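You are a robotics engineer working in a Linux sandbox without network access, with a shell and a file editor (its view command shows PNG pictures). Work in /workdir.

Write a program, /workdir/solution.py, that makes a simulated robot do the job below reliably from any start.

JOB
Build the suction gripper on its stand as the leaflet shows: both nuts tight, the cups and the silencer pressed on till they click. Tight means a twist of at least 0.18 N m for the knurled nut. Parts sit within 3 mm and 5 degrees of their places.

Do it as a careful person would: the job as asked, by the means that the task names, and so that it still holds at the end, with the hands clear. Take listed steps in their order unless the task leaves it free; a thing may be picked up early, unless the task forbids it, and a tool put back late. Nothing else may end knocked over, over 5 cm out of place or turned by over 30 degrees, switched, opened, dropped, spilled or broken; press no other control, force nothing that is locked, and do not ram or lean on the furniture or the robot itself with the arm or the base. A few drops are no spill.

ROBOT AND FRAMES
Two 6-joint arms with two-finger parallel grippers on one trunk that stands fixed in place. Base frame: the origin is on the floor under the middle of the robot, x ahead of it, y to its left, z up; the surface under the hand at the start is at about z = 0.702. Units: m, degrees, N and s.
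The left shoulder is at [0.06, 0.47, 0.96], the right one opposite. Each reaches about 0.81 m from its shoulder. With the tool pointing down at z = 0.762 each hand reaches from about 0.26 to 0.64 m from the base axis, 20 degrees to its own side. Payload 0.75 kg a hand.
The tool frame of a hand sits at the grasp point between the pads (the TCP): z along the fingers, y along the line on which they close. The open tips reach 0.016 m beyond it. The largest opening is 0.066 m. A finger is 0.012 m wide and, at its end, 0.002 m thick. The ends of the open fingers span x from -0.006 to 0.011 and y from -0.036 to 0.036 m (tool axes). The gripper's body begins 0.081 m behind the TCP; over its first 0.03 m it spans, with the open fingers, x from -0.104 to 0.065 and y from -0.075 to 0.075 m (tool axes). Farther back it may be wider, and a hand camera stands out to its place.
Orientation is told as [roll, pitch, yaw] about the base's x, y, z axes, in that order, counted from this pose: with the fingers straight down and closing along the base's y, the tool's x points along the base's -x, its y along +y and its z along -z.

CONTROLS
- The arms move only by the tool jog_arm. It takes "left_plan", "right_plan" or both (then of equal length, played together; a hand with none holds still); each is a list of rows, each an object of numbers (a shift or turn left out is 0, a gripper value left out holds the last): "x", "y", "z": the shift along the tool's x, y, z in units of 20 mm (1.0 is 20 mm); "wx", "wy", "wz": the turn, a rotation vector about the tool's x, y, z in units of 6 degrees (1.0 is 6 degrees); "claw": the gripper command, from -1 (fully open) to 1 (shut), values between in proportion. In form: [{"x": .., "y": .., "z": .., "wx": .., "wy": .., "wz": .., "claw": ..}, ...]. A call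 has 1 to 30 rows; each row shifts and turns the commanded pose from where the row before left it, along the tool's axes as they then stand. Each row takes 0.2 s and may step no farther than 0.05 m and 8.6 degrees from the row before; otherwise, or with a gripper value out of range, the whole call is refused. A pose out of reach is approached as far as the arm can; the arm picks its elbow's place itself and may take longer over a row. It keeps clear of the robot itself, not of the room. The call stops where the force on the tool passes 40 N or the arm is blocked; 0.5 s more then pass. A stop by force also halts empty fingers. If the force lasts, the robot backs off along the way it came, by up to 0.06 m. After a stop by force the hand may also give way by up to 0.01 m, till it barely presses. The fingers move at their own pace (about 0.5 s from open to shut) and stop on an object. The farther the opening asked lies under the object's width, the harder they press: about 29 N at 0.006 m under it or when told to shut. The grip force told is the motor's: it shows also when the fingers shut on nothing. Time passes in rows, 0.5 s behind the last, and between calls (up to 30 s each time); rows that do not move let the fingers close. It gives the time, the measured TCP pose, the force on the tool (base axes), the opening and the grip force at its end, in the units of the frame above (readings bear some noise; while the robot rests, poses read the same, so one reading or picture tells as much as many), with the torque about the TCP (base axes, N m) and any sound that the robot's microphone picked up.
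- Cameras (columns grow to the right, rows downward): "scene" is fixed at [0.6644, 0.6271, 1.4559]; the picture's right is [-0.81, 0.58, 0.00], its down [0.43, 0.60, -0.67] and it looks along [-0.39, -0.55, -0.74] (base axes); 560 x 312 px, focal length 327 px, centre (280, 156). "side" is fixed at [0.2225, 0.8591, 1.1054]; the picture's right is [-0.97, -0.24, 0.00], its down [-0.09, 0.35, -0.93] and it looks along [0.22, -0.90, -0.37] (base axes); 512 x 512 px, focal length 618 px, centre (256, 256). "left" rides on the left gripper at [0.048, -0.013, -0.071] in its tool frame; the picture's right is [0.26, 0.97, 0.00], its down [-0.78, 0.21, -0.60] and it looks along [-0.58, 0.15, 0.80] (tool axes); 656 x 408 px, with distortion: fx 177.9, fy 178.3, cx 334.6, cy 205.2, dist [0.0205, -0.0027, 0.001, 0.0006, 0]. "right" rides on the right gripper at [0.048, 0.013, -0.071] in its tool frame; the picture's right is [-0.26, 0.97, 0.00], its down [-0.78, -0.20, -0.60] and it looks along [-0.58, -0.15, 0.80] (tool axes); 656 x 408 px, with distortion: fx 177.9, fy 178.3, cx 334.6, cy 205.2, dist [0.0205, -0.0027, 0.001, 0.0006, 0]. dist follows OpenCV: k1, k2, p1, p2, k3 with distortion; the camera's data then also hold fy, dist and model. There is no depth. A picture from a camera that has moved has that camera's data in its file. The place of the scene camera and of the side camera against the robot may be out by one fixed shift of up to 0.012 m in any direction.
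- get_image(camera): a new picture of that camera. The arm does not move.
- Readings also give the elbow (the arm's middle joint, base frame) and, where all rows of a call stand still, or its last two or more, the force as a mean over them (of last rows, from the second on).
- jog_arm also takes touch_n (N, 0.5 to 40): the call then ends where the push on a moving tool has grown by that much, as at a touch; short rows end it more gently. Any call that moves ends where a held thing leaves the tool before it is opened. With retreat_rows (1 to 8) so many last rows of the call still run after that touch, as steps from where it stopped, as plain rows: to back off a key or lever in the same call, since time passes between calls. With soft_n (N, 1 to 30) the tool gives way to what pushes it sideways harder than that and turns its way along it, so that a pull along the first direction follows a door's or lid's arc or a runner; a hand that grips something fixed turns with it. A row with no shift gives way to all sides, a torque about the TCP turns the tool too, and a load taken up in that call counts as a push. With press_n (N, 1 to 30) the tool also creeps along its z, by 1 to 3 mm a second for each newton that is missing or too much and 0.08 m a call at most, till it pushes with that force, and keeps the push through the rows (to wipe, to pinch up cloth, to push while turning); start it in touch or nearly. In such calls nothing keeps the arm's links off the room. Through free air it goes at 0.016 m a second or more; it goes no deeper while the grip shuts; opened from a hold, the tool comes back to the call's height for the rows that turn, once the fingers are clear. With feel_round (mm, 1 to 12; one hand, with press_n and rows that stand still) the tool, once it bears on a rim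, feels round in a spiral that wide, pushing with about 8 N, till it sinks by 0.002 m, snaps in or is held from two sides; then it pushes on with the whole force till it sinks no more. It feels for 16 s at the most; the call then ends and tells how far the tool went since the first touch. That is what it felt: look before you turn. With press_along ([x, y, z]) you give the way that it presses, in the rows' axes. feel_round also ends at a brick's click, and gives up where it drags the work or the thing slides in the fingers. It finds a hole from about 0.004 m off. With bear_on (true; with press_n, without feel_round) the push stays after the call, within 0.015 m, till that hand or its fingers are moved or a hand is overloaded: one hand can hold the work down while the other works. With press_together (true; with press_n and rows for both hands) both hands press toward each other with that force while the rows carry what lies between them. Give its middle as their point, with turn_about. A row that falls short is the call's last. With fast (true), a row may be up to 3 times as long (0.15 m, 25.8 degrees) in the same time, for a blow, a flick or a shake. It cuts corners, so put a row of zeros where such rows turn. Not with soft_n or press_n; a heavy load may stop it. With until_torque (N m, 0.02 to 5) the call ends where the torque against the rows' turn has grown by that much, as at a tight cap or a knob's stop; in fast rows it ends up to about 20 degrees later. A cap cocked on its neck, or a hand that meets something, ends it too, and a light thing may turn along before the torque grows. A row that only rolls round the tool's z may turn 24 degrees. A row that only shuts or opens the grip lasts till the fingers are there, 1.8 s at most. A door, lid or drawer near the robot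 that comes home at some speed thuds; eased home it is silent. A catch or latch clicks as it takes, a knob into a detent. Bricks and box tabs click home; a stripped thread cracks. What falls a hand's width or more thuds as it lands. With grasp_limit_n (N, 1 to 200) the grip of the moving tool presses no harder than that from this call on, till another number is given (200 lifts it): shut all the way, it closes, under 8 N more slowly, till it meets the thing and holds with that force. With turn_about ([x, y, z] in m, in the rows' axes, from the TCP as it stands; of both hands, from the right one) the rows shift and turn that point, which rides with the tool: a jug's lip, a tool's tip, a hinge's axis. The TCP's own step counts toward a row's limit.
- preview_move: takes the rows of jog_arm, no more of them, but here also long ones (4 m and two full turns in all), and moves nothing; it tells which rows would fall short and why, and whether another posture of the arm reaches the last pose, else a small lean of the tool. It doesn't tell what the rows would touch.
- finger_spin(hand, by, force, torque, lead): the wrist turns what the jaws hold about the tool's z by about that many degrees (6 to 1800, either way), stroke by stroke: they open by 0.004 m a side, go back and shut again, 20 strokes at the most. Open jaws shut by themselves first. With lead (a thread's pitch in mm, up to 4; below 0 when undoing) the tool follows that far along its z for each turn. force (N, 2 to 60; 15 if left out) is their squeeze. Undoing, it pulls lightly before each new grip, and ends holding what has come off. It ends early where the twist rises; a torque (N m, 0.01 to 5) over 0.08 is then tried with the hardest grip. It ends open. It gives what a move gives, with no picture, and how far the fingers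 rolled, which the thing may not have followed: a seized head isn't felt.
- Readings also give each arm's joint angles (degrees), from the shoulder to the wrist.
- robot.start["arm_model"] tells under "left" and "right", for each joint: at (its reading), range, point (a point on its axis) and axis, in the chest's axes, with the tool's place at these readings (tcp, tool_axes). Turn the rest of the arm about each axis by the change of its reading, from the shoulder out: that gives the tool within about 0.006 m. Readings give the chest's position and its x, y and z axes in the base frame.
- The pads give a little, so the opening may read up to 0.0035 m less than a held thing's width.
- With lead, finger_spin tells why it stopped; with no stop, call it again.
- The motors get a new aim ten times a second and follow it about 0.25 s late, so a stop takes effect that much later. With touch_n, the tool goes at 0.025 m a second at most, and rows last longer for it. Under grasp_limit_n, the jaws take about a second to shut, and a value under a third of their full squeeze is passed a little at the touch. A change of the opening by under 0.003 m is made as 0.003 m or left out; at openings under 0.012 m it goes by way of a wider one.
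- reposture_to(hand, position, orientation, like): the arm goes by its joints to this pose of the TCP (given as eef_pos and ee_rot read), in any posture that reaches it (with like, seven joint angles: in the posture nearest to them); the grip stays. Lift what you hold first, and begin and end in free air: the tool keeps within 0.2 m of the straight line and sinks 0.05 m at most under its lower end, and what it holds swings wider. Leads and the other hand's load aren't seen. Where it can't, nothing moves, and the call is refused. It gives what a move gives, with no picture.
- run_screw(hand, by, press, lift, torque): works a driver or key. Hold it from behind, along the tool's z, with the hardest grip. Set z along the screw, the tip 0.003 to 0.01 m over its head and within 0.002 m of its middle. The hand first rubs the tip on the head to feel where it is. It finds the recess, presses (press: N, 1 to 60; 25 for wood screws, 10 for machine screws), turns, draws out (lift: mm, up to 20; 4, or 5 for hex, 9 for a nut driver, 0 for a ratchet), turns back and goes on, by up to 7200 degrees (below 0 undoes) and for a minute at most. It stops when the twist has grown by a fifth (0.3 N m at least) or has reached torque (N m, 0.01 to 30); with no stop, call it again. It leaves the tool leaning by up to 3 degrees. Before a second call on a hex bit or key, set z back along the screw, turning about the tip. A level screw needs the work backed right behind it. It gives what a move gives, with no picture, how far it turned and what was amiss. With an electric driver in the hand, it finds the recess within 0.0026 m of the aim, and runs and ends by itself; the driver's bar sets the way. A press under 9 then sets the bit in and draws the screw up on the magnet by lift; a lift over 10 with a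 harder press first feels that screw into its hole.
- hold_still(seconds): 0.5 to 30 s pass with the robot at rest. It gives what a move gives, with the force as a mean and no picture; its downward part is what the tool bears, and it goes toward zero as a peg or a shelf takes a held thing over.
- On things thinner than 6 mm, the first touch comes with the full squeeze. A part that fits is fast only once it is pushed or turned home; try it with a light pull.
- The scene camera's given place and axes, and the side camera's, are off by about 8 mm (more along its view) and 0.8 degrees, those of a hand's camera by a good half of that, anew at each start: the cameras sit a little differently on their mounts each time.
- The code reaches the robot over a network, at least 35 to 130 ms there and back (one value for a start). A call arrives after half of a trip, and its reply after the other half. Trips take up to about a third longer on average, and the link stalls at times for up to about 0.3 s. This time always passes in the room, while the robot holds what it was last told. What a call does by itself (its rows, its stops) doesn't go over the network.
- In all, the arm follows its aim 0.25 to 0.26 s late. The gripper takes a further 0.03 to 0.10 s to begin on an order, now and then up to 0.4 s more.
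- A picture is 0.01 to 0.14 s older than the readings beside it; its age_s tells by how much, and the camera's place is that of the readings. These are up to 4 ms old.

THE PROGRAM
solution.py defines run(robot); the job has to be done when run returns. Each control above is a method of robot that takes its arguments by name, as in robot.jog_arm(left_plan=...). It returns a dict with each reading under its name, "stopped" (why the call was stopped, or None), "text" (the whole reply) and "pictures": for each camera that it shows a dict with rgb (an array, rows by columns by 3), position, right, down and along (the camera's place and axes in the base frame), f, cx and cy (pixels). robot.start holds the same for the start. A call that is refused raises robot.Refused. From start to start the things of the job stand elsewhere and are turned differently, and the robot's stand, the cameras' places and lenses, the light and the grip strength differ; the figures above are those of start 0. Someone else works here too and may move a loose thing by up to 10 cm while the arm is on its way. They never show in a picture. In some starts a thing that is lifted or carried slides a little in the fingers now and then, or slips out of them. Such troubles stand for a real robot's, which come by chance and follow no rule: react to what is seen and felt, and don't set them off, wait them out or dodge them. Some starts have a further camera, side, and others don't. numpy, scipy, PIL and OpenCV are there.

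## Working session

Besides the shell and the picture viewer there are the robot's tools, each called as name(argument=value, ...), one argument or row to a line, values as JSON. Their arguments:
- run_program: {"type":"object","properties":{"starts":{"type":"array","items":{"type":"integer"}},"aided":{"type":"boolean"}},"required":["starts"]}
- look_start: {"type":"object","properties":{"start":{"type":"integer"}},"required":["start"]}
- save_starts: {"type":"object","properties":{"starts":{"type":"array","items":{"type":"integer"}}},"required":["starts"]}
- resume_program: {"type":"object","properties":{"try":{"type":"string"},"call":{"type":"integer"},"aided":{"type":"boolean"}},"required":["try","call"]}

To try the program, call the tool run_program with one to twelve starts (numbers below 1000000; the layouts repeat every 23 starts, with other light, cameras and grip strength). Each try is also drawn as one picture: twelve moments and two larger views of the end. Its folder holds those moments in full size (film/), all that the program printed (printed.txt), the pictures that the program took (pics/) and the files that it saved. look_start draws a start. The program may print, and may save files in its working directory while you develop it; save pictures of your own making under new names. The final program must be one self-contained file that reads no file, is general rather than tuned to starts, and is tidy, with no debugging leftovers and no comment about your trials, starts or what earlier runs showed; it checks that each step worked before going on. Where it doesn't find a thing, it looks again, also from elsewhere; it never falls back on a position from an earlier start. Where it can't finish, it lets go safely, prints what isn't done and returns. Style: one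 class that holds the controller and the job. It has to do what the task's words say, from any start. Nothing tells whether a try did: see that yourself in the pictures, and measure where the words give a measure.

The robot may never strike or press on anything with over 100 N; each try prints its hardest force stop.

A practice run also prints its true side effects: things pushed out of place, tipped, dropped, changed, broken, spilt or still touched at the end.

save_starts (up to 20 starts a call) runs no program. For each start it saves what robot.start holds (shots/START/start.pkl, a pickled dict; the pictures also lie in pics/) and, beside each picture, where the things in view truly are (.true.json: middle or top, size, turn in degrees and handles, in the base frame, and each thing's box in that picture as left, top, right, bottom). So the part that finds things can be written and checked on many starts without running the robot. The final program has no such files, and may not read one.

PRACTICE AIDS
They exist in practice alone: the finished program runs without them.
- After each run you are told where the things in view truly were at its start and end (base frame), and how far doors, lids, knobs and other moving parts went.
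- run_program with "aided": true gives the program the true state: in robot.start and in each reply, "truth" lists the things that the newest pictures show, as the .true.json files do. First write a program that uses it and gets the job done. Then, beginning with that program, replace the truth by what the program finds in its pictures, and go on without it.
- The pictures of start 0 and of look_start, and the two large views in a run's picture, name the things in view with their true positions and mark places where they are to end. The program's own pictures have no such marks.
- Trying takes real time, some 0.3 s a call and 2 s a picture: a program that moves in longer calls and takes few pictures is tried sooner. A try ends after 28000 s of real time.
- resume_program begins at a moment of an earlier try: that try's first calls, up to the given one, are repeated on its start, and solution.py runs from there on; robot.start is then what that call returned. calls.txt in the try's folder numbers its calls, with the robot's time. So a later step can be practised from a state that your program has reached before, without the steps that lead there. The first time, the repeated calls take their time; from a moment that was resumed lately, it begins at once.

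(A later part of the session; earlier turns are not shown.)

```bash
cd /workdir; cat src/g_move.py src/h_find.py src/i_plan.py
```

```text
    def load(self, arm):
        """The points of a hand and of what it holds."""
        held = [part_points(arm.held.shape, arm.held.T)] if arm.held else []
        return np.vstack([hand_points(arm.width), *held])

    def park(self, arm):
        if not arm.parked:
            self.swing(arm, pointing((0.28, arm.side * 0.45, 0.98)))
            arm.parked = True

    def travel(self, arm, goal, pace=0.03):
        """Parks the other arm and takes this one's tool to a pose."""
        self.park(self.arms[arm is self.arms[0]])
        arm.parked = False
        self.swing(arm, goal, pace)

    def swing(self, arm, goal, pace=0.03):
        """Goes to a pose by the joints, lifting the arm at the shoulder as far as the way needs it."""
        ends = np.array([arm.q, self.joints(arm, goal)])
        bodies, points, best = self.obstacles(arm.held), self.load(arm), None
        for lifts in sorted(product((0, 3, 6, 10, 15, 22), repeat=2), key=sum):
            stops = np.array([ends[0], *(ends - np.outer(np.radians(lifts), np.eye(6)[1])), ends[1]])
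            counts = np.abs(np.diff(stops, axis=0)) @ (1, 1, 0.7, 0.4, 0.4, 0.2) / (2 * DEG)
            path = np.vstack([np.linspace(a, b, int(n) + 2) for a, b, n in zip(stops, stops[1:], counts)])
            poses = linkage(arm.shoulder, path + arm.offset + arm.play).T
            gaps, places = clearance(poses, points, bodies, floor=self.floor), poses[:, :3, 3]
            wanted = np.minimum.reduce([gaps[k] - MM + 0.2 * norm(places - places[k]) for k in (0, -1)])
            short = (np.minimum(wanted, 0.018) - gaps).max()
            if best is None or short < best[0] - MM / 2:
                best = short, stops
            if short <= 0:
                break
        if best[0] > 0: print('    SHORT path %.0f' % (best[0] * 1e3))  #DEV
        self.follow(arm, [q for q, before in zip(best[1][1:], best[1]) if np.abs(q - before).max() > 0], pace)

    def settle(self, arm, goal, within=1.2 * MM, pace=0.012):
        """Moves the tool straight to a pose, and corrects by the readings what the soft joints leave."""
        for _ in range(4):
            miss = difference(goal, self.tool(arm))
            if norm(miss[:3]) < within and norm(miss[3:]) < 2 * DEG:
                break
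            self.line(arm, goal, pace)

    def rise(self, arm, height, pace=0.012):
        return self.line(arm, shifted(self.tool(arm), UP * height), pace, free=False)

    # ------------------------------------------------------------ finding things

    def look(self, arm):
        """Takes a picture and tracks the held part and the large, well-known things in it."""
        view = self.snap(arm)
        if arm.held:
            self.doubt(arm.held, spread(np.array([0.3, 0.05, 0.3]), np.array([0.2, 1, 0.2])))
            view.held = self.track(view, arm.held)
            if not view.held:
                self.doubt(arm.held, spread(np.array([5, 0.5, 5]), np.array([1.5, 10, 1.5])))
                view.held = self.track(view, arm.held)
        for thing in [self.manifold, *self.of('keeper'), *([] if self.manifold.seat else [self.stand])]:
            if not thing.lost and thing.holder is None and norm(self.middle(thing) - view.T[:3, 3]) < 0.35:
                self.track(view, thing)
        return view

    def glance(self, point, back, sides=(), arms=None):
        """Looks at a point from close by, with a free line of sight and away from the sides already seen."""
        tilts, headings, backs = (a.ravel() for a in np.meshgrid(
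            np.radians([-15, 0, 15, 30, 45]), np.arange(24) * 15 * DEG, back + np.array([0, 0.04, 0.09, 0.16])))
        poses = pointing(point, headings, tilts) @ frame(None, np.c_[0 * backs - 0.012, 0 * backs, -backs])
        around = [(s, T) for s, T in self.bodies() if distance(s, apply(inverse(T), point[None]))[0] > 0]
        best = None
        for arm in arms or self.arms:
            q = self.joints(arm, poses)
            able = np.flatnonzero(leeway(q) > 3 * DEG)
            able = able[clearance(poses[able], self.load(arm), self.obstacles(), floor=self.floor) > 0.008] if len(able) else able
            if len(able):
                eyes = apply(poses[able], arm.mount[None, :3, 3])[:, 0]
                costs = (np.abs(q[able] - arm.q) @ (1, 1, 1, 0.3, 0.3, 0.3) * 0.5 + 1.5 * arm.parked + 30 * backs[able]
                         + 2 * tilts[able] ** 2 + 6 * hidden(Record(T=frame(None, point)), eyes, around)
                         + sum(4 * np.exp(-(norm(unit(eyes - point) - side) / 0.5) ** 2) for side in sides))
                if best is None or costs.min() < best[0]:
                    best = costs.min(), arm, poses[able[costs.argmin()]]
        if best is None:
            return []
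        self.travel(*best[1:])
        return [self.look(best[1])]

    def circle(self, point, count=3, back=0.06, arms=None):
        """Views of a point from several sides."""
        views = []
        for _ in range(count):
            views += self.glance(point, back, [unit(view.T[:3, 3] - point) for view in views], arms)
        return views

    def best_plate(self, views, kinds, foot, others):
        """The kind and pose of the level plate that views show best."""
        best, s, plates = Record(merit=0.0, quality=0.0), SHAPES[kinds[0]], [body for body in others if body[0].blocks]
        for view in views:
            guesses = [T for T in plate_guesses(view, s, foot, 12) if self.on_table(apply(T, s.points), 0.01).all()
                       and clearance(T[None], np.r_[s.centre, 0][None], plates, floor=0)[0] > 0.015]
            guesses = [(fit(view, [(s, T)], others, apply(T, s.centre), flat(5, 2, 3)), T) for T in guesses[:4]]
            for guess, T in sorted(guesses, key=lambda pair: -pair[0].merit)[:1]:
                T, centre = guess.motion @ T, apply(T, s.centre)
                some = sorted(views, key=lambda other: norm(other.T[:3, 3] - centre) * (other is not view))[:5]
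                for kind in kinds if guess.merit > 20 else ():
                    found = fit_views(some, SHAPES[kind], shifted(T, UP * (foot - T[2, 3])), flat(4, 2, 2), others)
                    found.merit *= np.exp(-((found.T[2, 3] - foot) / (5 * MM)) ** 2)
                    print('    plate', kind, 'q %.2f m %.0f' % (found.quality, found.merit), found.T[:3, 3] * 1e3)  #DEV
                    if found.merit > best.merit:
                        best, best.kind = found, kind
            if best.quality > 0.55 and best.merit > 250:
                break
        return best if best.quality > 0.45 and best.merit > 70 else None

    def on_table(self, points, slack=0.0):
        """Which points lie over the table and not behind the leaflet."""
        across, behind = apply(inverse(self.leaflet.T), points)[:, :2].T
        return ((np.abs(points[:, 0] - self.stand.T[0, 3]) < 0.205 + slack) & (np.abs(points[:, 1]) < 0.62)
                & ((np.abs(across) > 0.21) | (behind < slack)))

    def take_bearings(self):
        """Calibrates the hand cameras on the fingers, finds the stand and the leaflet, and calibrates the arms."""
        views = [self.snap(arm, self.robot.start['pictures'][arm.name]) for arm in self.arms]
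        for view in views:
            self.calibrate(view)
            self.grip(view.arm, 0.04)
            self.calibrate(self.snap(view.arm))
            self.grip(view.arm, WIDEST)
        for arm, x, y in product(self.arms[::-1], (0.44, 0.38, 0.48), (0.05, 0.13)):
            pose = pointing((x, arm.side * y, 0.93), 0, 15 * DEG)
            if self.stand.lost and leeway(self.joints(arm, pose)) > 2 * DEG:
                self.travel(arm, pose)
                views.append(self.snap(arm))
                self.find_stand(views[-1])
        if self.stand.lost:
            raise RuntimeError('the stand was not found')
        self.reset(self.leaflet, self.stand.T @ frame(None, (0, 0.11, 0)), flat(8, 1, 2))
        for arm in self.arms[::-1]:
            views += self.circle(apply(self.stand.T, (-0.02 * arm.side, 0, 0.03)), 4, 0.1, [arm])
        self.review(views, [])
        trials = [fit_views(views, self.leaflet.shape, self.stand.T @ frame(None, (x, 0.12, 0)),
                            flat(np.array([8, 15]), 0.5, 1.5), []) for x in np.arange(-0.06, 0.08, 0.03)]
        self.leaflet.T = max(trials, key=lambda found: found.merit).T
        print('  stand', self.stand.T[:3, 3] * 1e3, 'leaflet', (inverse(self.stand.T) @ self.leaflet.T)[:3, 3] * 1e3, [int(t.merit) for t in trials], [a.offset / DEG for a in self.arms])  #DEV
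        return views

    def find_stand(self, view):
        stand, finds = self.stand, []
        for stand.T in plate_guesses(view, stand.shape, TABLE):
            self.reset(stand, stand.T, flat(4, 0.3, 2))
            H = self.sensitivity(view.arm, stand, self.middle(stand))
            found = fit(view, [(stand.shape, stand.T)], [], self.middle(stand), H @ self.cov @ H.T + spread(0.15, 0.1))
            finds.append((found, stand.T))
        print('  stand?', [(round(f.share, 2), f.count, int(f.merit)) for f, _ in finds])  #DEV
        found, T = max(finds, key=lambda pair: pair[0].merit)
        self.reset(stand, T, flat(12, 0.3, 4))
        stand.lost = not (found.merit > 90 and found.share > 0.72 and self.track(view, stand))

    def review(self, views, things):
        """Goes through earlier views again with the present calibration, and tracks things in them."""
        for view in views:
            self.note(view.arm, view.reading)
            self.aim(view)
            for thing in things:
                if norm(self.middle(thing) - view.T[:3, 3]) < 0.3:
                    self.track(view, thing)
        self.read(self.reply)

    def sweep(self):
        """Views of the whole table."""
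        x, views = self.stand.T[0, 3], []
        for arm in sorted(self.arms, key=lambda arm: arm.parked):
            for k, y in enumerate(np.arange(0.03, 0.55, 0.115) * arm.side):
                spots = np.array([(x + ahead, y, TABLE) for ahead in (-0.13, -0.02, 0.09)[::(-1) ** k]])
                for spot in spots[self.on_table(spots, -0.03)]:
                    views += self.glance(spot, 0.11, [unit(view.T[:3, 3] - spot) for view in views[-1:]], [arm])
        return views

    def take_stock(self, views):
        """Drops the loose things that views should show but don't, then looks in them for all that is missing."""
        for thing in self.of('rack', 'board', *GRASPS):
            others = self.bodies(thing)
            some = [] if thing.lost or thing.holder else showing(views, self.middle(thing), others, 0.25)[:3]
            if len(some) > 1 and fit_views(some, thing.shape, thing.T, spread(2, 3), others).quality < 0.2:
                print('  GONE', thing.kind, self.middle(thing) * 1e3)  #DEV
                thing.lost = True
        self.find_plates(views)
        for view in views:
            view.blind = covered(view, [(s, view.T @ T) for s, T in view.blinds])
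        for kind in (*HUES, *RINGS):
            self.find_parts(views, kind)

    def find_plates(self, views):
        near = sorted(views, key=lambda view: view.T[2, 3])
        for kinds, foot in ((('manifold',), 0), (('keeper',), 0.014), (('keeper',), 0), *[(('rack', 'board'), 0)] * 2):
            missing = {thing.kind: thing for thing in self.of(*kinds) if thing.lost}
            found = missing and self.best_plate(near, list(missing), TABLE + foot, self.bodies())
            if found:
                thing, thing.sure = missing[found.kind], True
                self.reset(thing, found.T, flat(4, 1.5, 1.5))
                if found.kind in PLATES:
                    self.review(views, [thing])
                if foot and self.of('feet')[0].lost:
                    self.reset(self.of('feet')[0], shifted(thing.T, -UP * foot), spread(2, 1))
                print('  found', thing.kind, self.middle(thing) * 1e3, np.arctan2(thing.T[1, 0], thing.T[0, 0]) / DEG)  #DEV

    def find_parts(self, views, kind):
        """Tries the places where views agree on a hint, and looks closer where the answer is doubtful."""
        missing = [thing for thing in self.of(kind) if thing.lost]
        if not missing:
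            return
        grid = np.stack(np.meshgrid(np.arange(0.15, 0.8, 0.004), np.arange(-0.62, 0.62, 0.004), TABLE), -1).reshape(-1, 3)
        places = grid[self.on_table(grid)][:, None] + np.outer([8, 17, 27, 38, 50, 64, 80], UP) * MM
        free, scores = np.ones(places.shape[:2], bool), None
        for s, T in self.bodies():
            near = norm(places - apply(T, s.centre)) < s.radius + 0.01
            free[near] &= distance(s, apply(inverse(T), places[near])) > 2 * MM
        for _ in range(len(missing) + (10 if kind in RINGS else 4)):
            bodies = self.bodies()
            scores = hints(views, kind, places, bodies) if scores is None else scores
            at = np.unravel_index((scores * free).argmax(), free.shape)
            if not missing or not (scores * free)[at] > 0.03:
                break
            free &= norm((places - places[at]) * (1, 1, 0.6)) > 0.015
            some = showing(views, places[at] + 4 * MM * UP, [body for body in bodies if body[0].blocks], 0.35)[:4]
            found = identify(some, kind, places[at], bodies) if some else Record(quality=0.0)
            close = len(showing(some, places[at] + 4 * MM * UP, [], 0.16)) > 1
            if some: print('    %s hint %.2f' % (kind, scores[at]), places[at] * 1e3, len(some), close, 'q %.2f m %.0f' % (found.quality, found.merit), apply(found.T, SHAPES[kind].centre) * 1e3, 'tilt %.0f' % (np.arccos(found.T[2, 2]) / DEG))  #DEV
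            if not close and 0.2 < found.quality and (found.quality < 0.6 or len(some) < 3):
                point, close = apply(found.T, SHAPES[kind].centre), True
                found = identify(self.circle(point) + some[:1], kind, point, self.bodies())
                print('      closer q %.2f m %.0f' % (found.quality, found.merit), apply(found.T, SHAPES[kind].centre) * 1e3, 'tilt %.0f' % (np.arccos(found.T[2, 2]) / DEG))  #DEV
            if found.quality > (0.6 if kind == 'spacer' else 0.45):
                thing, scores = missing.pop(0), None
                thing.sure = close or found.T[2, 2] > 0.99
                self.reset(thing, found.T, spread(2, 4))
                print('  found', kind, self.middle(thing) * 1e3, 'axis', found.T[:3, 2], 'q %.2f' % found.quality)  #DEV

    def seek(self, thing):
        """Finds a part anew: where it was last, then round about, then all over the table."""
        place = self.middle(thing)
        place[2] = min(place[2], TABLE + 0.03 + 0.03 * (norm(place[:2] - self.stand.T[:2, 3]) < 0.12))
        thing.lost = True
        ring = place + np.array([(x, y, 0) for x, y in ((-0.07, 0.07), (0.05, 0.07), (0.05, -0.07), (-0.07, -0.07))])
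        views = []
        for stage in range(0 if self.on_table(place[None], 0.05)[0] else 2, 3):
            if thing.lost:
                print('  seek', thing.kind, 'stage', stage, place * 1e3)  #DEV
                views += (self.circle(place) if stage == 0 else self.sweep() if stage == 2 else
                          [view for spot in ring for view in self.glance(spot, 0.09)])
                self.take_stock(views)
        if thing.lost:
            raise RuntimeError(f'a part ({thing.kind}) was not found')

    # ------------------------------------------------------------ planning

    def grasp_costs(self, arm, kind, poses, grasps, bodies, lenient=False):
        """What it costs an arm to hold a part, for each of its poses, grasps and symmetries."""
        T = poses[:, None, None] @ SYMMETRIES[kind] @ np.array([grasp.T for grasp in grasps])[:, None]
        costs = np.full(T.shape[:3], np.inf)
        at = np.array(np.nonzero((T[..., 2, 2] < -0.5) & (np.abs(T[..., 2, 1]) < 0.6)))
        tools = T[tuple(at)]
        behind = tools @ frame(None, (0, 0, -0.045))
        room = np.min([leeway(self.joints(arm, P)) for P in (tools, behind, shifted(tools, UP * 0.055))], axis=0)
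        room -= 0 if lenient else 4 * DEG
        widths = np.array([grasp.width for grasp in grasps])[at[1]]
        for width in np.unique(widths):
            keep, gaps = np.flatnonzero((widths == width) & (room > 0)), 0.02
            for P, opening in ((tools, width + 8 * MM), (tools, width - 2 * MM), (behind, width + 8 * MM)):
                if len(keep):
                    gaps = np.minimum(gaps, clearance(P[keep], hand_points(opening), bodies, 0.012) + 1.5 * MM * lenient)
                    keep, gaps = keep[gaps > 0], gaps[gaps > 0]
            tilts = np.arccos(np.clip(-tools[keep, 2, 2], -1, 1))
            costs[tuple(at[:, keep])] = 4 * MM / (gaps + MM) + 4 * DEG / (room[keep] + DEG) + tilts ** 2
        return costs

    def seat_costs(self, arm, seat, grasps, bodies, lenient=False):
        """The same at a seat, for each grasp and symmetry; a nut needs room to be turned."""
        pose = self.seat_pose(seat)
        costs = self.grasp_costs(arm, seat.kind, pose[None], grasps, bodies, lenient)[0]
        if seat.kind == 'nut':
            costs = np.max([np.roll(costs.reshape(-1, 2, 24), k, axis=2).reshape(-1, 48) for k in range(5)], axis=0)
            tools = pose @ SYMMETRIES['nut'] @ np.array([grasp.T for grasp in grasps])[:, None]
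            rolls = self.joints(arm, tools)[..., 5].reshape(-1, 2, 24)
            costs[(np.abs(rolls - np.roll(rolls, 4, axis=2)) > 2).reshape(-1, 48)] = np.inf
        return costs + np.array([[np.inf if grasp.endwise else grasp.cost] for grasp in grasps])

    def stopovers(self, thing):
        """Free places and steady ways in which a part can be put down to be taken anew."""
        s, (x, y) = thing.shape, self.stand.T[:2, 3]
        bodies = self.obstacles(thing) + [(ROOM_OVER_STAND, self.stand.T)]
        spots = np.array([(x + ahead, side, TABLE + 0.008) for ahead in np.arange(-0.17, 0.12, 0.02)
                          for side in np.arange(-0.42, 0.43, 0.02)])
        if thing.kind in PLATES:
            poses = np.array([resting(s, R, spot) for spot in spots[np.abs(spots[:, 1]) < 0.25] for R in directions((0,), 1)])
            poses = (poses[:, None] @ np.array([twist(np.r_[0, 0, 0, UP * k * 15 * DEG], s.centre) for k in range(24)])).reshape(-1, 4, 4)
            corners = apply(poses, s.blocks[0].corners)
            poses = poses[self.on_table(corners.reshape(-1, 3), 0.02).reshape(-1, 8).all(1)]
            gaps = clearance(poses, part_points(s, np.eye(4)), bodies[:-1], floor=0)
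            return poses[gaps > min(0.012, max(0.004, gaps.max() - 0.004))]
        spots = spots[self.on_table(spots, -0.03)]
        gaps = clearance(frame(None, spots), np.zeros((1, 4)), bodies, 0.06, floor=0)
        merits = np.minimum(gaps, 0.205 - x + spots[:, 0]) - 0.08 * np.abs(spots[:, 1] - y / 2)
        chosen = []
        for k in np.argsort(-merits):
            if len(chosen) < 8 and gaps[k] > s.radius + 5 * MM and all(norm(spots[k] - spot) > 0.065 for spot in chosen):
                chosen.append(spots[k])
        turns = directions((LYING_TILTS[thing.kind],), 12) + directions((0,), 1)
        return np.array([resting(s, R, spot) for spot in chosen for R in turns]).reshape(-1, 4, 4)

    def route(self, thing, seat, aside=False, direct=False):
        """The cheapest way to get a part to a seat, by way of the table if need be (or, with aside, for sure).

        Gives the cost, and the first leg's arm, grasp, pose of taking and pose of leaving (None for the seat)."""
        kind, grasps, bodies, held = thing.kind, GRASPS[thing.kind], self.obstacles(thing), thing.holder is not None
        noise = lambda costs: costs + self.rng.random(costs.shape) * min(thing.failures, 3)
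        if held:
            arms, first = [thing.holder], [Record(**{**vars(thing.grasp), 'T': inverse(thing.T)})]
            takes = np.zeros((1, 1, 1))
        else:
            arms, first = self.arms, grasps
            takes = noise(np.array([self.grasp_costs(arm, kind, thing.T[None], first, bodies)[0] for arm in arms]))
            takes += np.array([[4.0 * grasp.endwise] for grasp in first])
        ends = noise(np.array([self.seat_costs(arm, seat, first, bodies, held) for arm in arms]))
        totals = takes.min(2) + ends.min(2) + (np.inf if aside else 0)
        a, g = np.unravel_index(totals.argmin(), totals.shape)
        best = Record(cost=totals[a, g], goal=None, turn=SYMMETRIES[kind][ends[a, g].argmin()])
        if direct:
            return min(best.cost, 8 + takes.min())
        stops = self.stopovers(thing) if best.cost > (12 if held else 7) and np.isfinite(takes).any() else []
        if len(stops):
            lying = np.abs(stops[:, 2, 2]) < 0.5
            unsteady = 2.0 * lying * (kind in (*RINGS, 'stem')) + 2.0 * ~lying * (kind == 'silencer')
            holds = np.array([self.grasp_costs(arm, kind, stops, grasps, bodies) for arm in self.arms])
            legs = holds.min(3) + [4.0 * grasp.endwise for grasp in grasps]
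            finals = np.array([self.seat_costs(arm, seat, grasps, bodies).min(1) for arm in self.arms])
            rest = 3 + unsteady + (legs + finals[:, None]).min((0, 2))
            rest = np.minimum(rest, 3 + unsteady + (legs + (legs + rest[:, None]).min(1)[:, None]).min((0, 2)))
            rest = np.minimum(rest, 60.0) if aside or held else rest
            holds = noise(self.grasp_costs(arms[0], kind, stops, first, bodies, True)[None] if held else holds)
            totals = takes.min(2)[:, None] + holds.min(3) + rest[:, None]
            if totals.min() < best.cost:
                a, p, g = np.unravel_index(totals.argmin(), totals.shape)
                best = Record(cost=totals.min(), goal=stops[p], turn=SYMMETRIES[kind][holds[a, p, g].argmin()])
        best.thing, best.arm, best.grasp, best.start = thing, arms[a], first[g], SYMMETRIES[kind][takes[a, g].argmin()]
        print('  route', kind, 'held' if held else self.middle(thing) * 1e3, '%.1f' % best.cost, best.arm.name, 'endwise' if best.grasp.endwise else 'beta %.0f h %.0f' % (np.arctan2(best.grasp.T[:2, 2] @ -best.grasp.T[:2, 0] if held else best.grasp.T[0, 2], -best.grasp.T[2, 2]) / DEG, apply(best.grasp.T, best.grasp.pinch)[2] * 1e3), 'seat' if best.goal is None else (best.goal[:3, 3] * 1e3, best.goal[:3, 2]))  #DEV
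        return best
```

```bash
cd /workdir; cat src/j_handle.py src/k_mount.py src/l_job.py; cat devrun.py mk.sh e13.py e12.py plan.py
```

```text
    # ------------------------------------------------------------ taking and putting down

    def opening(self, T, width, thing):
        """The widest of a few openings at which the fingers have room round a part."""
        openings = np.minimum(width + np.array([16, 12, 8]) * MM, WIDEST)
        gaps = np.array([clearance(T[None], hand_points(opening), self.obstacles(thing))[0] for opening in openings])
        return openings[np.argmax(gaps >= min(3 * MM, gaps.max() - 0.3 * MM))]

    def confirm(self, arm, thing):
        """Checks in a new picture that a loose part is where it is thought to be."""
        view = self.look(arm)
        self.doubt(thing, flat(1, 0.5, 1) if thing.kind in PLATES else spread(1, 2))
        return self.track(view, thing)

    def take(self, leg):
        """Grasps a part and lifts it."""
        arm, thing, grasp = leg.arm, leg.thing, leg.grasp
        thing.T = thing.T @ leg.start
        arm.ajar = self.opening(thing.T @ grasp.T, grasp.width, thing)
        self.grip(arm, arm.ajar)
        self.travel(arm, thing.T @ grasp.T @ frame(None, (0, 0, -0.045)))
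        seen = self.confirm(arm, thing)
        if seen:
            self.settle(arm, thing.T @ grasp.T @ frame(None, (0, 0, -0.026)), 3 * MM)
            seen = self.confirm(arm, thing) or self.confirm(arm, thing)
        if not seen:
            thing.sure = False
            raise RuntimeError('a part is not where it was')
        self.settle(arm, thing.T @ grasp.T @ frame(None, (0, 0, -0.024)), 2.5 * MM)
        self.settle(arm, thing.T @ grasp.T, pace=0.006)
        miss = inverse(self.tool(arm)) @ thing.T @ grasp.T
        self.grip(arm, 0, grasp_limit_n=CUP_GRIP if thing.kind in CUPS else 200)
        self.jog(arm, [arm.command] * 2)
        print('  shut', thing.kind, 'miss', difference(miss, np.eye(4)) * SC, 'w %.1f' % (arm.width * 1e3), self.reply[arm.name + '_grip_force'])  #DEV
        thing.sure = False
        if not (0.4 * grasp.width if thing.kind in CUPS else grasp.width - 4.5 * MM) < arm.width < grasp.width + 2 * MM:
            raise RuntimeError('a grasp missed')
        slip = np.r_[apply(miss, grasp.pinch) - grasp.pinch, rotvec(miss[:3, :3])] * (1, 0, 1, 0, 1, 0)
        arm.held, thing.holder, thing.grasp = thing, arm, grasp
        self.reset(thing, twist(slip, grasp.pinch) @ inverse(grasp.T), spread(np.array([1, 0.25, 1]), np.array([0.7, 3, 0.7])))
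        self.rise(arm, 0.024, 0.006)
        self.rise(arm, 0.026)
        self.see_held(arm)

    def see_held(self, arm):
        if not any(self.look(arm).held for _ in range(2)):
            raise RuntimeError('the part in the hand is not seen as it should be')

    def let_go(self, arm):
        """Opens the fingers a little and draws them back."""
        thing = self.drop(arm)
        self.grip(arm, self.opening(self.tool(arm), thing.grasp.width, thing))
        self.line(arm, self.tool(arm) @ frame(None, (0, 0, -0.045)), 0.012, free=False)
        return thing

    def put_down(self, arm, goal):
        thing = arm.held
        self.travel(arm, shifted(goal, UP * 0.04) @ inverse(thing.T), 0.02)
        self.see_held(arm)
        self.line(arm, shifted(goal, UP * 0.008) @ inverse(thing.T), 0.012)
        self.look(arm)
        self.line(arm, shifted(goal, -UP * 0.0015) @ inverse(thing.T), 0.003, free=False)
        print('  put', thing.kind, difference(self.where(thing), goal) * SC)  #DEV
        self.let_go(arm)
        thing.failures += 0.2
        thing.sure = self.confirm(arm, thing) and (thing.kind in PLATES or thing.T[2, 2] > 0.99)

    def carry(self, thing, seat, aside=False):
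        """Takes a part one leg nearer to a seat, or with aside out of the way; tells whether there was a way."""
        if not thing.sure and thing.holder is None:
            self.seek(thing)
        leg = self.route(thing, seat, aside)
        if np.isinf(leg.cost):
            return False
        if thing.holder is None:
            self.take(leg)
            leg = self.route(thing, seat, aside)
            if np.isinf(leg.cost):
                raise RuntimeError('there is no place for the part as it is held')
        thing.T = thing.T @ inverse(leg.turn)
        if leg.goal is None:
            self.mount(leg.arm, seat)
        else:
            self.put_down(leg.arm, leg.goal)
        return True

    # ------------------------------------------------------------ fitting

    def gap(self, arm, seat):
        """The shift and turn by which the held part is off its seat."""
        return difference(self.where(arm.held), self.seat_pose(seat))

    def over(self, arm, seat, height):
        """The tool pose that holds the part so high over its seat."""
        return shifted(self.seat_pose(seat), UP * height) @ inverse(arm.held.T)

    def steer(self, arm, seat, height):
        self.follow(arm, [self.correction(arm, self.over(arm, seat, height), self.where(arm.held)[:3, 3])], 0.008)

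    def rub(self, arm, seat, reach, depth):
        """Lowers the held part onto its mate and, pressing lightly, sweeps it to and fro with the wrist."""
        tip = self.where(arm.held)[:3, 3]
        J = jacobian(arm.shoulder, arm.q + arm.offset, tip)
        q = self.correction(arm, self.over(arm, seat, seat.entry - depth), tip)
        weights = 1 / np.array([0.3 * MM, 0.3 * MM, 1, 2 * DEG, 2 * DEG, 0.4 * DEG if seat.kind in PLATES else 5 * DEG])
        sweep = np.r_[np.zeros((3, 6)), np.linalg.pinv(J[:, 3:] * weights[:, None]) * weights]
        down = -np.linalg.solve(J, np.eye(6)[2])
        slow = unit(J[2] @ sweep[:, :2] + 1e-6)
        steps = [np.r_[slow * b + slow[::-1] * (1, -1) * 1.2 * reach * np.sin(k * np.pi / 2), 0, 0, 0, 0]
                 for k, b in enumerate(np.linspace(-reach, reach, 25))]
        steps = [sweep @ step + down * (J[2] @ sweep @ step) for step in steps]
        rows = self.commands(arm, [q + steps[0]], 0.004)[0]
        self.jog(arm, rows + [rows[-1] + step - steps[0] for step in steps])

    def enter(self, arm, seat):
        """Brings the held part over its seat and feels it in."""
        clear = seat.entry + (0.019 if seat.kind == 'keeper' else 0.008)
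        self.travel(arm, self.over(arm, seat, clear + 0.015), 0.02)
        self.see_held(arm)
        for attempt in range(6):
            self.line(arm, self.over(arm, seat, clear), 0.008)
            self.see_held(arm)
            self.steer(arm, seat, clear - 0.004)
            self.see_held(arm)
            print('   hover', self.gap(arm, seat) * SC)  #DEV
            self.rub(arm, seat, (2.2 + 0.4 * attempt) * MM, 3 * MM)
            print('   RUB', seat.kind, attempt, self.gap(arm, seat) * SC - np.eye(6)[2] * seat.entry * 1e3)  #DEV
            for _ in range(2):
                self.rise(arm, -5 * MM, 0.004)
                self.look(arm)
                depth = seat.entry - self.gap(arm, seat)[2]
                print('   pushed', self.gap(arm, seat) * SC - np.eye(6)[2] * seat.entry * 1e3, self.reply[arm.name + '_wrist_force'], self.sounds())  #DEV
                if depth > 6 * MM or seat.kind in ('nut', 'silencer', *CUPS):
                    return
                if depth < 2.5 * MM:
                    break
            self.rise(arm, clear - seat.entry + depth + 2 * MM)
        raise RuntimeError('a part did not go in')

    def sounds(self):
        return [line for line in self.reply['text'].split('\n') if not line.startswith(('left', 'right', 'chest', 'time', 'stops so far'))]

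    def press(self, arm, goal, point):
        """Pushes down toward a tool pose, harder and harder, till a click is heard."""
        q = self.joints(arm, goal)
        for force in (6, 12, 18, 24, 30):
            done = self.push(arm, q, point, [-UP * force * share for share in (0.7, 0.85, 1, 1, 1)])
            print('   press', force, difference(self.tool(arm), goal) * SC, self.reply[arm.name + '_wrist_force'], 'w %.1f' % (arm.width * 1e3), self.sounds())  #DEV
            clicked = 'click' in self.reply['text']
            if clicked or not done:
                break
        self.ease(arm)
        return clicked

    def ease(self, arm):
        """Takes the push off a hand."""
        self.jog(arm, self.commands(arm, [arm.q], 0.01)[0])

    def mount(self, arm, seat):
        """Fits the held part on its seat, lets go and checks that it sits there."""
        self.enter(arm, seat)
        if seat.kind == 'nut':
            return self.screw(arm, seat)
        if seat.kind in (*CUPS, 'silencer'):
            self.grip(arm, 0, grasp_limit_n=200)
            self.press(arm, self.over(arm, seat, 0), self.where(arm.held)[:3, 3])
            self.snap(arm)  #DEV
        else:
            for _ in range(3):
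                self.rise(arm, -self.gap(arm, seat)[2] - 3 * MM, 0.005)
                self.look(arm)
                print('   home', self.gap(arm, seat) * SC, self.reply[arm.name + '_wrist_force'], self.sounds())  #DEV
                if self.gap(arm, seat)[2] < 2.5 * MM:
                    break
            self.ease(arm)
        self.inspect(arm, self.let_go(arm), seat)

    def inspect(self, arm, thing, seat):
        """Counts a part as built in if pictures show it at its seat."""
        views = [self.look(arm)]
        for _ in range(2):
            pose = self.seat_pose(seat)
            found = fit_views(views, thing.shape, pose, spread(np.array([0.5, 0.5, 2.5]), 1), self.bodies(thing))
            miss = difference(found.T, pose)
            print('  CHECK', seat.kind, 'q %.2f' % found.quality, miss * SC)  #DEV
            if found.quality > 0.3 and norm(miss[:3]) < 2.5 * MM:
                thing.seat, seat.thing = seat, thing
                self.reset(thing, pose, flat(0.7, 0.5, 0.5), self.stand)
                return
            views += self.glance(apply(pose, thing.shape.centre), 0.07, [UP], [arm])
        raise RuntimeError('a part does not sit at its place')

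    def window(self, arm, thing, pose, grasp):
        """The tool's turns about a nut (clockwise, in steps of 15 degrees) through which a grasp can go in one stroke."""
        costs = self.grasp_costs(arm, 'nut', pose[None], [grasp], self.obstacles(thing), True)[0, 0, :24]
        q, runs = self.joints(arm, pose @ SYMMETRIES['nut'][:24] @ grasp.T), []
        for first in range(24):
            run = []
            for k in range(first, first - 14, -1):
                if costs[k] > 4 or (run and np.abs(q[k] - q[k + 1]).max() > 30 * DEG):
                    break
                run.append(k)
            runs.append(run)
        return np.array(max(runs, key=lambda run: len(run) - 0.1 * costs[run].sum())) * 15 * DEG

    def orbit(self, arm, pose, grasp, first, last, sink=0.0, **options):
        """Takes the tool round a nut's axis from one turn to another, sinking so far on the way."""
        shares = np.linspace(0, 1, int(abs(last - first) / (7.4 * DEG)) + 2)[1:]
        poses = pose @ frame(spin(2, first + (last - first) * shares), np.outer(shares, -UP * sink)) @ grasp
        return self.jog(arm, self.commands(arm, self.joints(arm, poses), 0.03)[0], **options)

    def nut_height(self, arm, thing, seat, height):
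        """How high a picture shows a nut over its seat."""
        view, pose = self.look(arm), shifted(self.seat_pose(seat), UP * height)
        found = fit_views([view], thing.shape, pose, spread(np.array([0.2, 0.2, 2.5]), 1), self.bodies(thing))
        print('   nut q %.2f' % found.quality, difference(found.T, self.seat_pose(seat)) * SC)  #DEV
        return found.T[2, 3] - self.seat_pose(seat)[2, 3] if found.quality > 0.3 else None

    def screw(self, arm, seat):
        thing, height = arm.held, seat.entry
        pose = shifted(self.seat_pose(seat), UP * (height - 3 * MM))
        self.orbit(arm, pose, inverse(thing.T), 0, -60 * DEG, 0.5 * MM)
        self.look(arm)
        print('   first', self.gap(arm, seat) * SC, self.reply[arm.name + '_wrist_force'], self.reply[arm.name + '_moment'], self.sounds())  #DEV
        self.let_go(arm)
        self.nut_height(arm, thing, seat, height)
        options = [(other, grasp, self.window(other, thing, self.seat_pose(seat), grasp))
                   for other in self.arms for grasp in TURNING_GRASPS]
        print('   windows', [len(o[2]) for o in options])  #DEV
        arm, grasp, turns = max(options, key=lambda option: len(option[2]) - option[1].cost + (option[0] is arm))
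        first, last, stops, turned = turns[0], turns[-1], 0, 0.0
        at = lambda turn: shifted(self.seat_pose(seat), UP * height) @ frame(spin(2, turn)) @ grasp.T
        self.grip(arm, grasp.width + 14 * MM)
        self.travel(arm, at(first) @ frame(None, (0, 0, -0.03)))
        while stops < 3 and turned < 26 * np.pi:
            seen = self.nut_height(arm, thing, seat, height)
            height = max(height if seen is None else (height + seen) / 2, 0)
            self.settle(arm, at(first), 1.5 * MM, 0.006)
            self.grip(arm, 0)
            self.jog(arm, [arm.command])
            start = self.tool(arm)
            done = self.orbit(arm, shifted(self.seat_pose(seat), UP * height), grasp.T, first, last, 1.5 * MM, until_torque=0.3)
            stroke = np.mod(-rotvec(self.tool(arm)[:3, :3] @ start[:3, :3].T)[2] + 0.5, 2 * np.pi) - 0.5
            turned, stops = turned + stroke, 0 if done else stops + 1
            print('   stroke %.0f total %.0f h %.1f w %.1f' % (stroke / DEG, turned / DEG, height * 1e3, arm.width * 1e3), (self.tool(arm)[:3, 3] - at(first - stroke)[:3, 3]) * 1e3, self.reply[arm.name + '_wrist_force'], self.reply[arm.name + '_moment'], self.sounds())  #DEV
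            height = max(height - PITCH * stroke / (2 * np.pi), 0)
            self.grip(arm, grasp.width + 14 * MM)
            self.orbit(arm, shifted(self.seat_pose(seat), UP * height), grasp.T, first - stroke, first)
        self.line(arm, self.tool(arm) @ frame(None, (0, 0, -0.045)), 0.012, free=False)
        self.inspect(arm, thing, seat)

    # ------------------------------------------------------------ the job

    def small_parts(self):
        return [thing for thing in self.of(*GRASPS) if thing.kind not in PLATES and not thing.lost]

    def set_aside(self, thing):
        seat = next(seat for seat in self.seats if seat.kind == thing.kind and seat.thing is None)
        return self.carry(thing, seat, aside=True)

    def meets(self, thing, rooms):
        return clearance(thing.T[None], part_points(thing.shape, np.eye(4)), rooms, floor=0)[0] < 0

    def in_the_way(self, seat):
        """The loose parts that lie on a plate that is to be lifted, or that the manifold would hit or shut in."""
        rooms = [(room_over(plate.shape), plate.T) for plate in self.of(seat.kind) if plate.kind in PLATES and not plate.lost]
        blockers = [thing for thing in self.small_parts() if self.meets(thing, rooms)]
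        for thing in self.small_parts() if seat.kind == 'manifold' else ():
            if self.meets(thing, [(ROOM_OVER_STAND, self.stand.T)]):
                stack, grasps = [(STACK, self.stand.T)], [grasp for grasp in GRASPS[thing.kind] if not grasp.endwise]
                costs = [self.grasp_costs(arm, thing.kind, thing.T[None], grasps, self.obstacles(thing) + stack)
                         for arm in self.arms]
                blockers += [thing] * bool(self.meets(thing, stack) or np.min(costs) > 2)
        return sorted(blockers, key=lambda thing: -self.middle(thing)[2])

    def advance(self, seat):
        """Does the next thing that brings a part to a seat."""
        for arm in self.arms:
            if arm.held:
                return self.carry(arm.held, seat) if arm.held.kind == seat.kind else self.set_aside(arm.held)
        if any(self.set_aside(thing) for thing in self.in_the_way(seat)):
            return
        parts = sorted(self.of(seat.kind), key=lambda thing: thing.lost)
        if parts[0].lost:
            return self.seek(parts[0])
        parts = [thing for thing in parts if not thing.lost]
        if len(parts) > 1:
            parts.sort(key=lambda thing: self.route(thing, seat, direct=True) + thing.failures)
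        for self.current in parts:
            if self.carry(self.current, seat):
                return
        for thing in parts:
            neighbours = sorted(self.small_parts(), key=lambda other: norm(self.middle(other) - self.middle(thing)))
            if any(self.set_aside(other) for other in neighbours[:4] if other is not thing):
                return
        raise RuntimeError('no grasp was found')

    def back_off(self):
        """After a setback: frees the fingers unless they carry a part, and lifts the hand."""
        for arm in self.arms:
            if not arm.parked:
                if arm.held is None:
                    self.grip(arm, max(arm.width, arm.ajar))
                    self.line(arm, self.tool(arm) @ frame(None, (0, 0, -0.02)), 0.012, free=False)
                self.rise(arm, float(np.clip(TABLE + 0.14 - self.tool(arm)[2, 3], 0.01, 0.05)))

    def fill(self, seat):
        """Goes on, through a limited number of legs and setbacks, till a seat has its part."""
        for _ in range(MOST_TRIES):
            try:
                self.current = None
                self.advance(seat)
            except RuntimeError as trouble:
                print('  SETBACK', trouble, self.sounds())  #DEV
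                self.trouble = trouble
                if self.current:
                    self.current.failures += 1
                self.back_off()
            if seat.thing:
                return
        raise RuntimeError(f'too many tries ({self.trouble})')

    def survey(self):
        views = self.take_bearings() + self.sweep()
        self.review(views, [])
        self.take_stock([view for view in views if view.T[2, 3] < TABLE + 0.33])
        self.floor = TABLE + 0.025


# ---- development harness
import pickle, time, os, sys, traceback
np.set_printoptions(suppress=True, linewidth=200, precision=2)
SC = np.array([1e3] * 3 + [1 / DEG] * 3)
LIMIT = 1500
class Overtime(BaseException): pass
class Tap:
    def __init__(s, robot):
        s._r = robot; s.start = robot.start; s.Refused = robot.Refused; s.n = 0; s.t0 = time.time(); s.tag = ''; s.truth = robot.start.get('truth')
        s.f = open('tap.pkl', 'wb'); pickle.dump(s.start, s.f)
    def __getattr__(s, name):
        def call(**kw):
            if time.time() - s.t0 > LIMIT: raise Overtime()
            r = getattr(s._r, name)(**kw); s.n += 1
            light = dict(r, pictures={c: {k: v for k, v in p.items() if k != 'rgb'} for c, p in r.get('pictures', {}).items()})
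            pickle.dump(dict(name=name, kw=kw, r=light, tag=s.tag, n=s.n), s.f); s.f.flush()
            if r.get('truth'): s.truth = r['truth']
            return r
        return call
def run(robot):
    tap = Tap(robot); t0 = time.time(); out = sys.stdout; sys.stdout = open('log.txt', 'w', buffering=1)
    try: experiment(tap)
    except BaseException: print(traceback.format_exc()); print(traceback.format_exc()[-90:], file=out)
    sys.stdout = out; print('calls', tap.n, 'real', round(time.time() - t0), 'cpu', round(time.process_time()))

def save(b, name):
    keep = b.robot; b.robot = None
    for t in b.things: t.shape = None
    reply = b.reply; b.reply = {k: v for k, v in reply.items() if k != 'pictures'}
    pickle.dump(vars(b), open(name, 'wb')); b.robot = keep
    for t in b.things: t.shape = SHAPES[t.kind]
def restore(robot, name):
    b = GripperBuilder.__new__(GripperBuilder); vars(b).update(pickle.load(open(name, 'rb'))); b.robot = robot
    for t in b.things: t.shape = SHAPES[t.kind]
    return b
def stamp(b, text): print('== %s  call %d  t %.0f  cpu %.0f' % (text, b.robot.n, b.reply['time_s'], time.process_time()))
_snap = GripperBuilder.snap
def snap(b, arm, picture=None):
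    v = _snap(b, arm, picture); v.n = b.robot.n; print('     #%d %s' % (v.n, arm.name), b.tool(arm)[:3, 3] * 1e3); return v
GripperBuilder.snap = snap
def steps(b, first=0, last=99):
    for k, seat in list(enumerate(b.seats))[first:last]:
        stamp(b, 'seat %d %s' % (k, seat.kind)); save(b, 'ck%d_%d.pkl' % (k, b.robot.n)); b.fill(seat)
    stamp(b, 'end'); save(b, 'ckend_%d.pkl' % b.robot.n)
_stock = GripperBuilder.take_stock
def take_stock(b, views):
    if hasattr(b.robot, 'n'):
        b._views = [Record(**{k: v for k, v in vars(view).items() if k not in ('rgb', 'blind', 'blinds')}) for view in views]
        save(b, 'stock_%d.pkl' % b.robot.n); del b._views
    _stock(b, views)
GripperBuilder.take_stock = take_stock
#!/bin/bash
# mk.sh [experiment.py] : builds solution.py
cd /workdir
if [ -n "$1" ]; then cat src/[a-y]_*.py devrun.py "$@" > solution.py; else cat src/[a-z]_*.py | grep -v '#DEV$' > solution.py; fi
python3 -c "import ast;ast.parse(open('solution.py').read())" && wc -l solution.py
LIMIT=1300+1500
def experiment(robot):
    b=restore(robot,'/workdir/runs/017_start3/ckend_536.pkl'); robot.n=536; b.trouble=None
    globals()['MOST_TRIES']=4
    for k in (12,18,14,10):
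        try: steps(b,k,k+1)
        except RuntimeError as e: print('FAILED',k,e)
def experiment(robot):
    b=GripperBuilder(robot); b.survey(); steps(b,0,10)
# offline planner test: python3 plan.py 0 1 2 ...   (kinematics only)
from vdev import *
import io,contextlib
STANDS=pickle.load(open('/workdir/stands.pkl','rb'))
STANDS.update({0:(.455,.07),3:(.505,.02),2:(.505,-.03),4:(.455,.07),9:(.405,.07),14:(.505,-.18),7:(.555,-.03),13:(.455,-.03),21:(.405,.02),22:(.555,-.13),18:(.455,-.08),15:(.455,.07),12:(.455,.02)})
def build(n,seed=0):
    st=pickle.load(open(f'/workdir/shots/{n}/start.pkl','rb')); b=GripperBuilder(Record(start=st)); rng=np.random.default_rng(n+100*seed)
    def put(kind,T): t=next(t for t in b.of(kind) if t.lost); t.T,t.lost,t.sure=T,False,True; return t
    put('stand',frame(spin(2,-np.pi/2),(*STANDS[n],TABLE))); put('leaflet',b.stand.T@frame(None,(0.02,0.11,0)))
    tr=truth(n); stems=[]
    for t in tr:
        k=KIND.get(t['name']); c=np.array(t['centre'])
        if k=='manifold': put(k,tpose(t))
        elif k=='keeper': put(k,tpose(t)); put('feet',shifted(tpose(t),-UP*.014))
        elif k in('stem','spacer'): put(k,frame(None,c-SHAPES[k].centre)); stems.append(c); yaw=t['yaw']
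        elif k:
            best=None
            for h in rng.random(30)*2*np.pi:
                R=spin(2,h)@spin(1,t['tilt']*DEG); T=frame(R,c-R@SHAPES[k].centre); g=clearance(T[None],part_points(SHAPES[k],np.eye(4)),b.bodies(),floor=0)[0]
                if best is None or g>best[0]: best=g,T
                if g>0.001: break
            put(k,best[1])
    R=spin(2,(yaw+90)*DEG); put('rack',frame(R,np.r_[np.mean(stems,0)[:2],TABLE]+R@[.025,0,0]))
    for t in b.things:
        while t.lost and t.kind!='board':
            p=np.array([b.stand.T[0,3]+rng.uniform(-.18,.1),rng.uniform(.15,.45) if t.kind=='silencer' else rng.uniform(-.45,-.1),0])
            T=resting(t.shape,spin(2,rng.random()*6.3)@spin(1,DEG*(91 if t.kind=='silencer' else rng.choice([0,0,90]))),p)
            if clearance(T[None],part_points(t.shape,np.eye(4)),b.obstacles(),floor=0)[0]>.006: t.T,t.lost,t.sure=T,False,True
    b.log=[]
    def take(leg):
        arm,t=leg.arm,leg.thing; t.T=t.T@leg.start; arm.held,t.holder,t.grasp=t,arm,leg.grasp
        t.T=twist(np.r_[rng.normal()*MM,0,rng.normal()*MM,0,rng.normal()*(0.7 if t.kind in PLATES else 2)*DEG,0],leg.grasp.pinch)@inverse(leg.grasp.T); b.log.append('%s%s%.0f'%(t.kind[:3],leg.arm.name[0].upper(),leg.cost))
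    def put_down(arm,goal): t=arm.held; arm.held=t.holder=None; t.T=goal@twist(np.r_[rng.normal(size=2)*2*MM*(goal[2,2]>.9),0,0,0,0],np.zeros(3)); t.failures+=.2; b.log.append('v' if goal[2,2]>.9 else '_')
    def mount(arm,seat):
        t=arm.held; tool=b.seat_pose(seat)@inverse(t.T); arm.held=t.holder=None; t.T=b.seat_pose(seat); b.log[-1]+='(%.0f)'%(np.arccos(-tool[2,2])/DEG)
        if seat.kind=='nut': b.log[-1]+='w%d'%(15*max(len(b.window(a,t,t.T,g)) for a in b.arms for g in TURNING_GRASPS)-15)
        t.seat,seat.thing=seat,t
    b.take,b.put_down,b.mount=take,put_down,mount; b.back_off=lambda:b.log.append('!'); b.sounds=lambda:''
    return b
if __name__=='__main__':
    for n in map(int,sys.argv[1:]):
        b=build(n%23,n//23); t0=time.process_time(); res='ok'
        with contextlib.redirect_stdout(io.StringIO()):
            try:
                for k,seat in enumerate(b.seats): b.fill(seat)
            except RuntimeError as e: res='FAIL %d %s %s'%(k,seat.kind,e)
        print(n,STANDS[n%23],res,'cpu %.0f'%(time.process_time()-t0),' '.join(b.log[:70]),flush=True)
```

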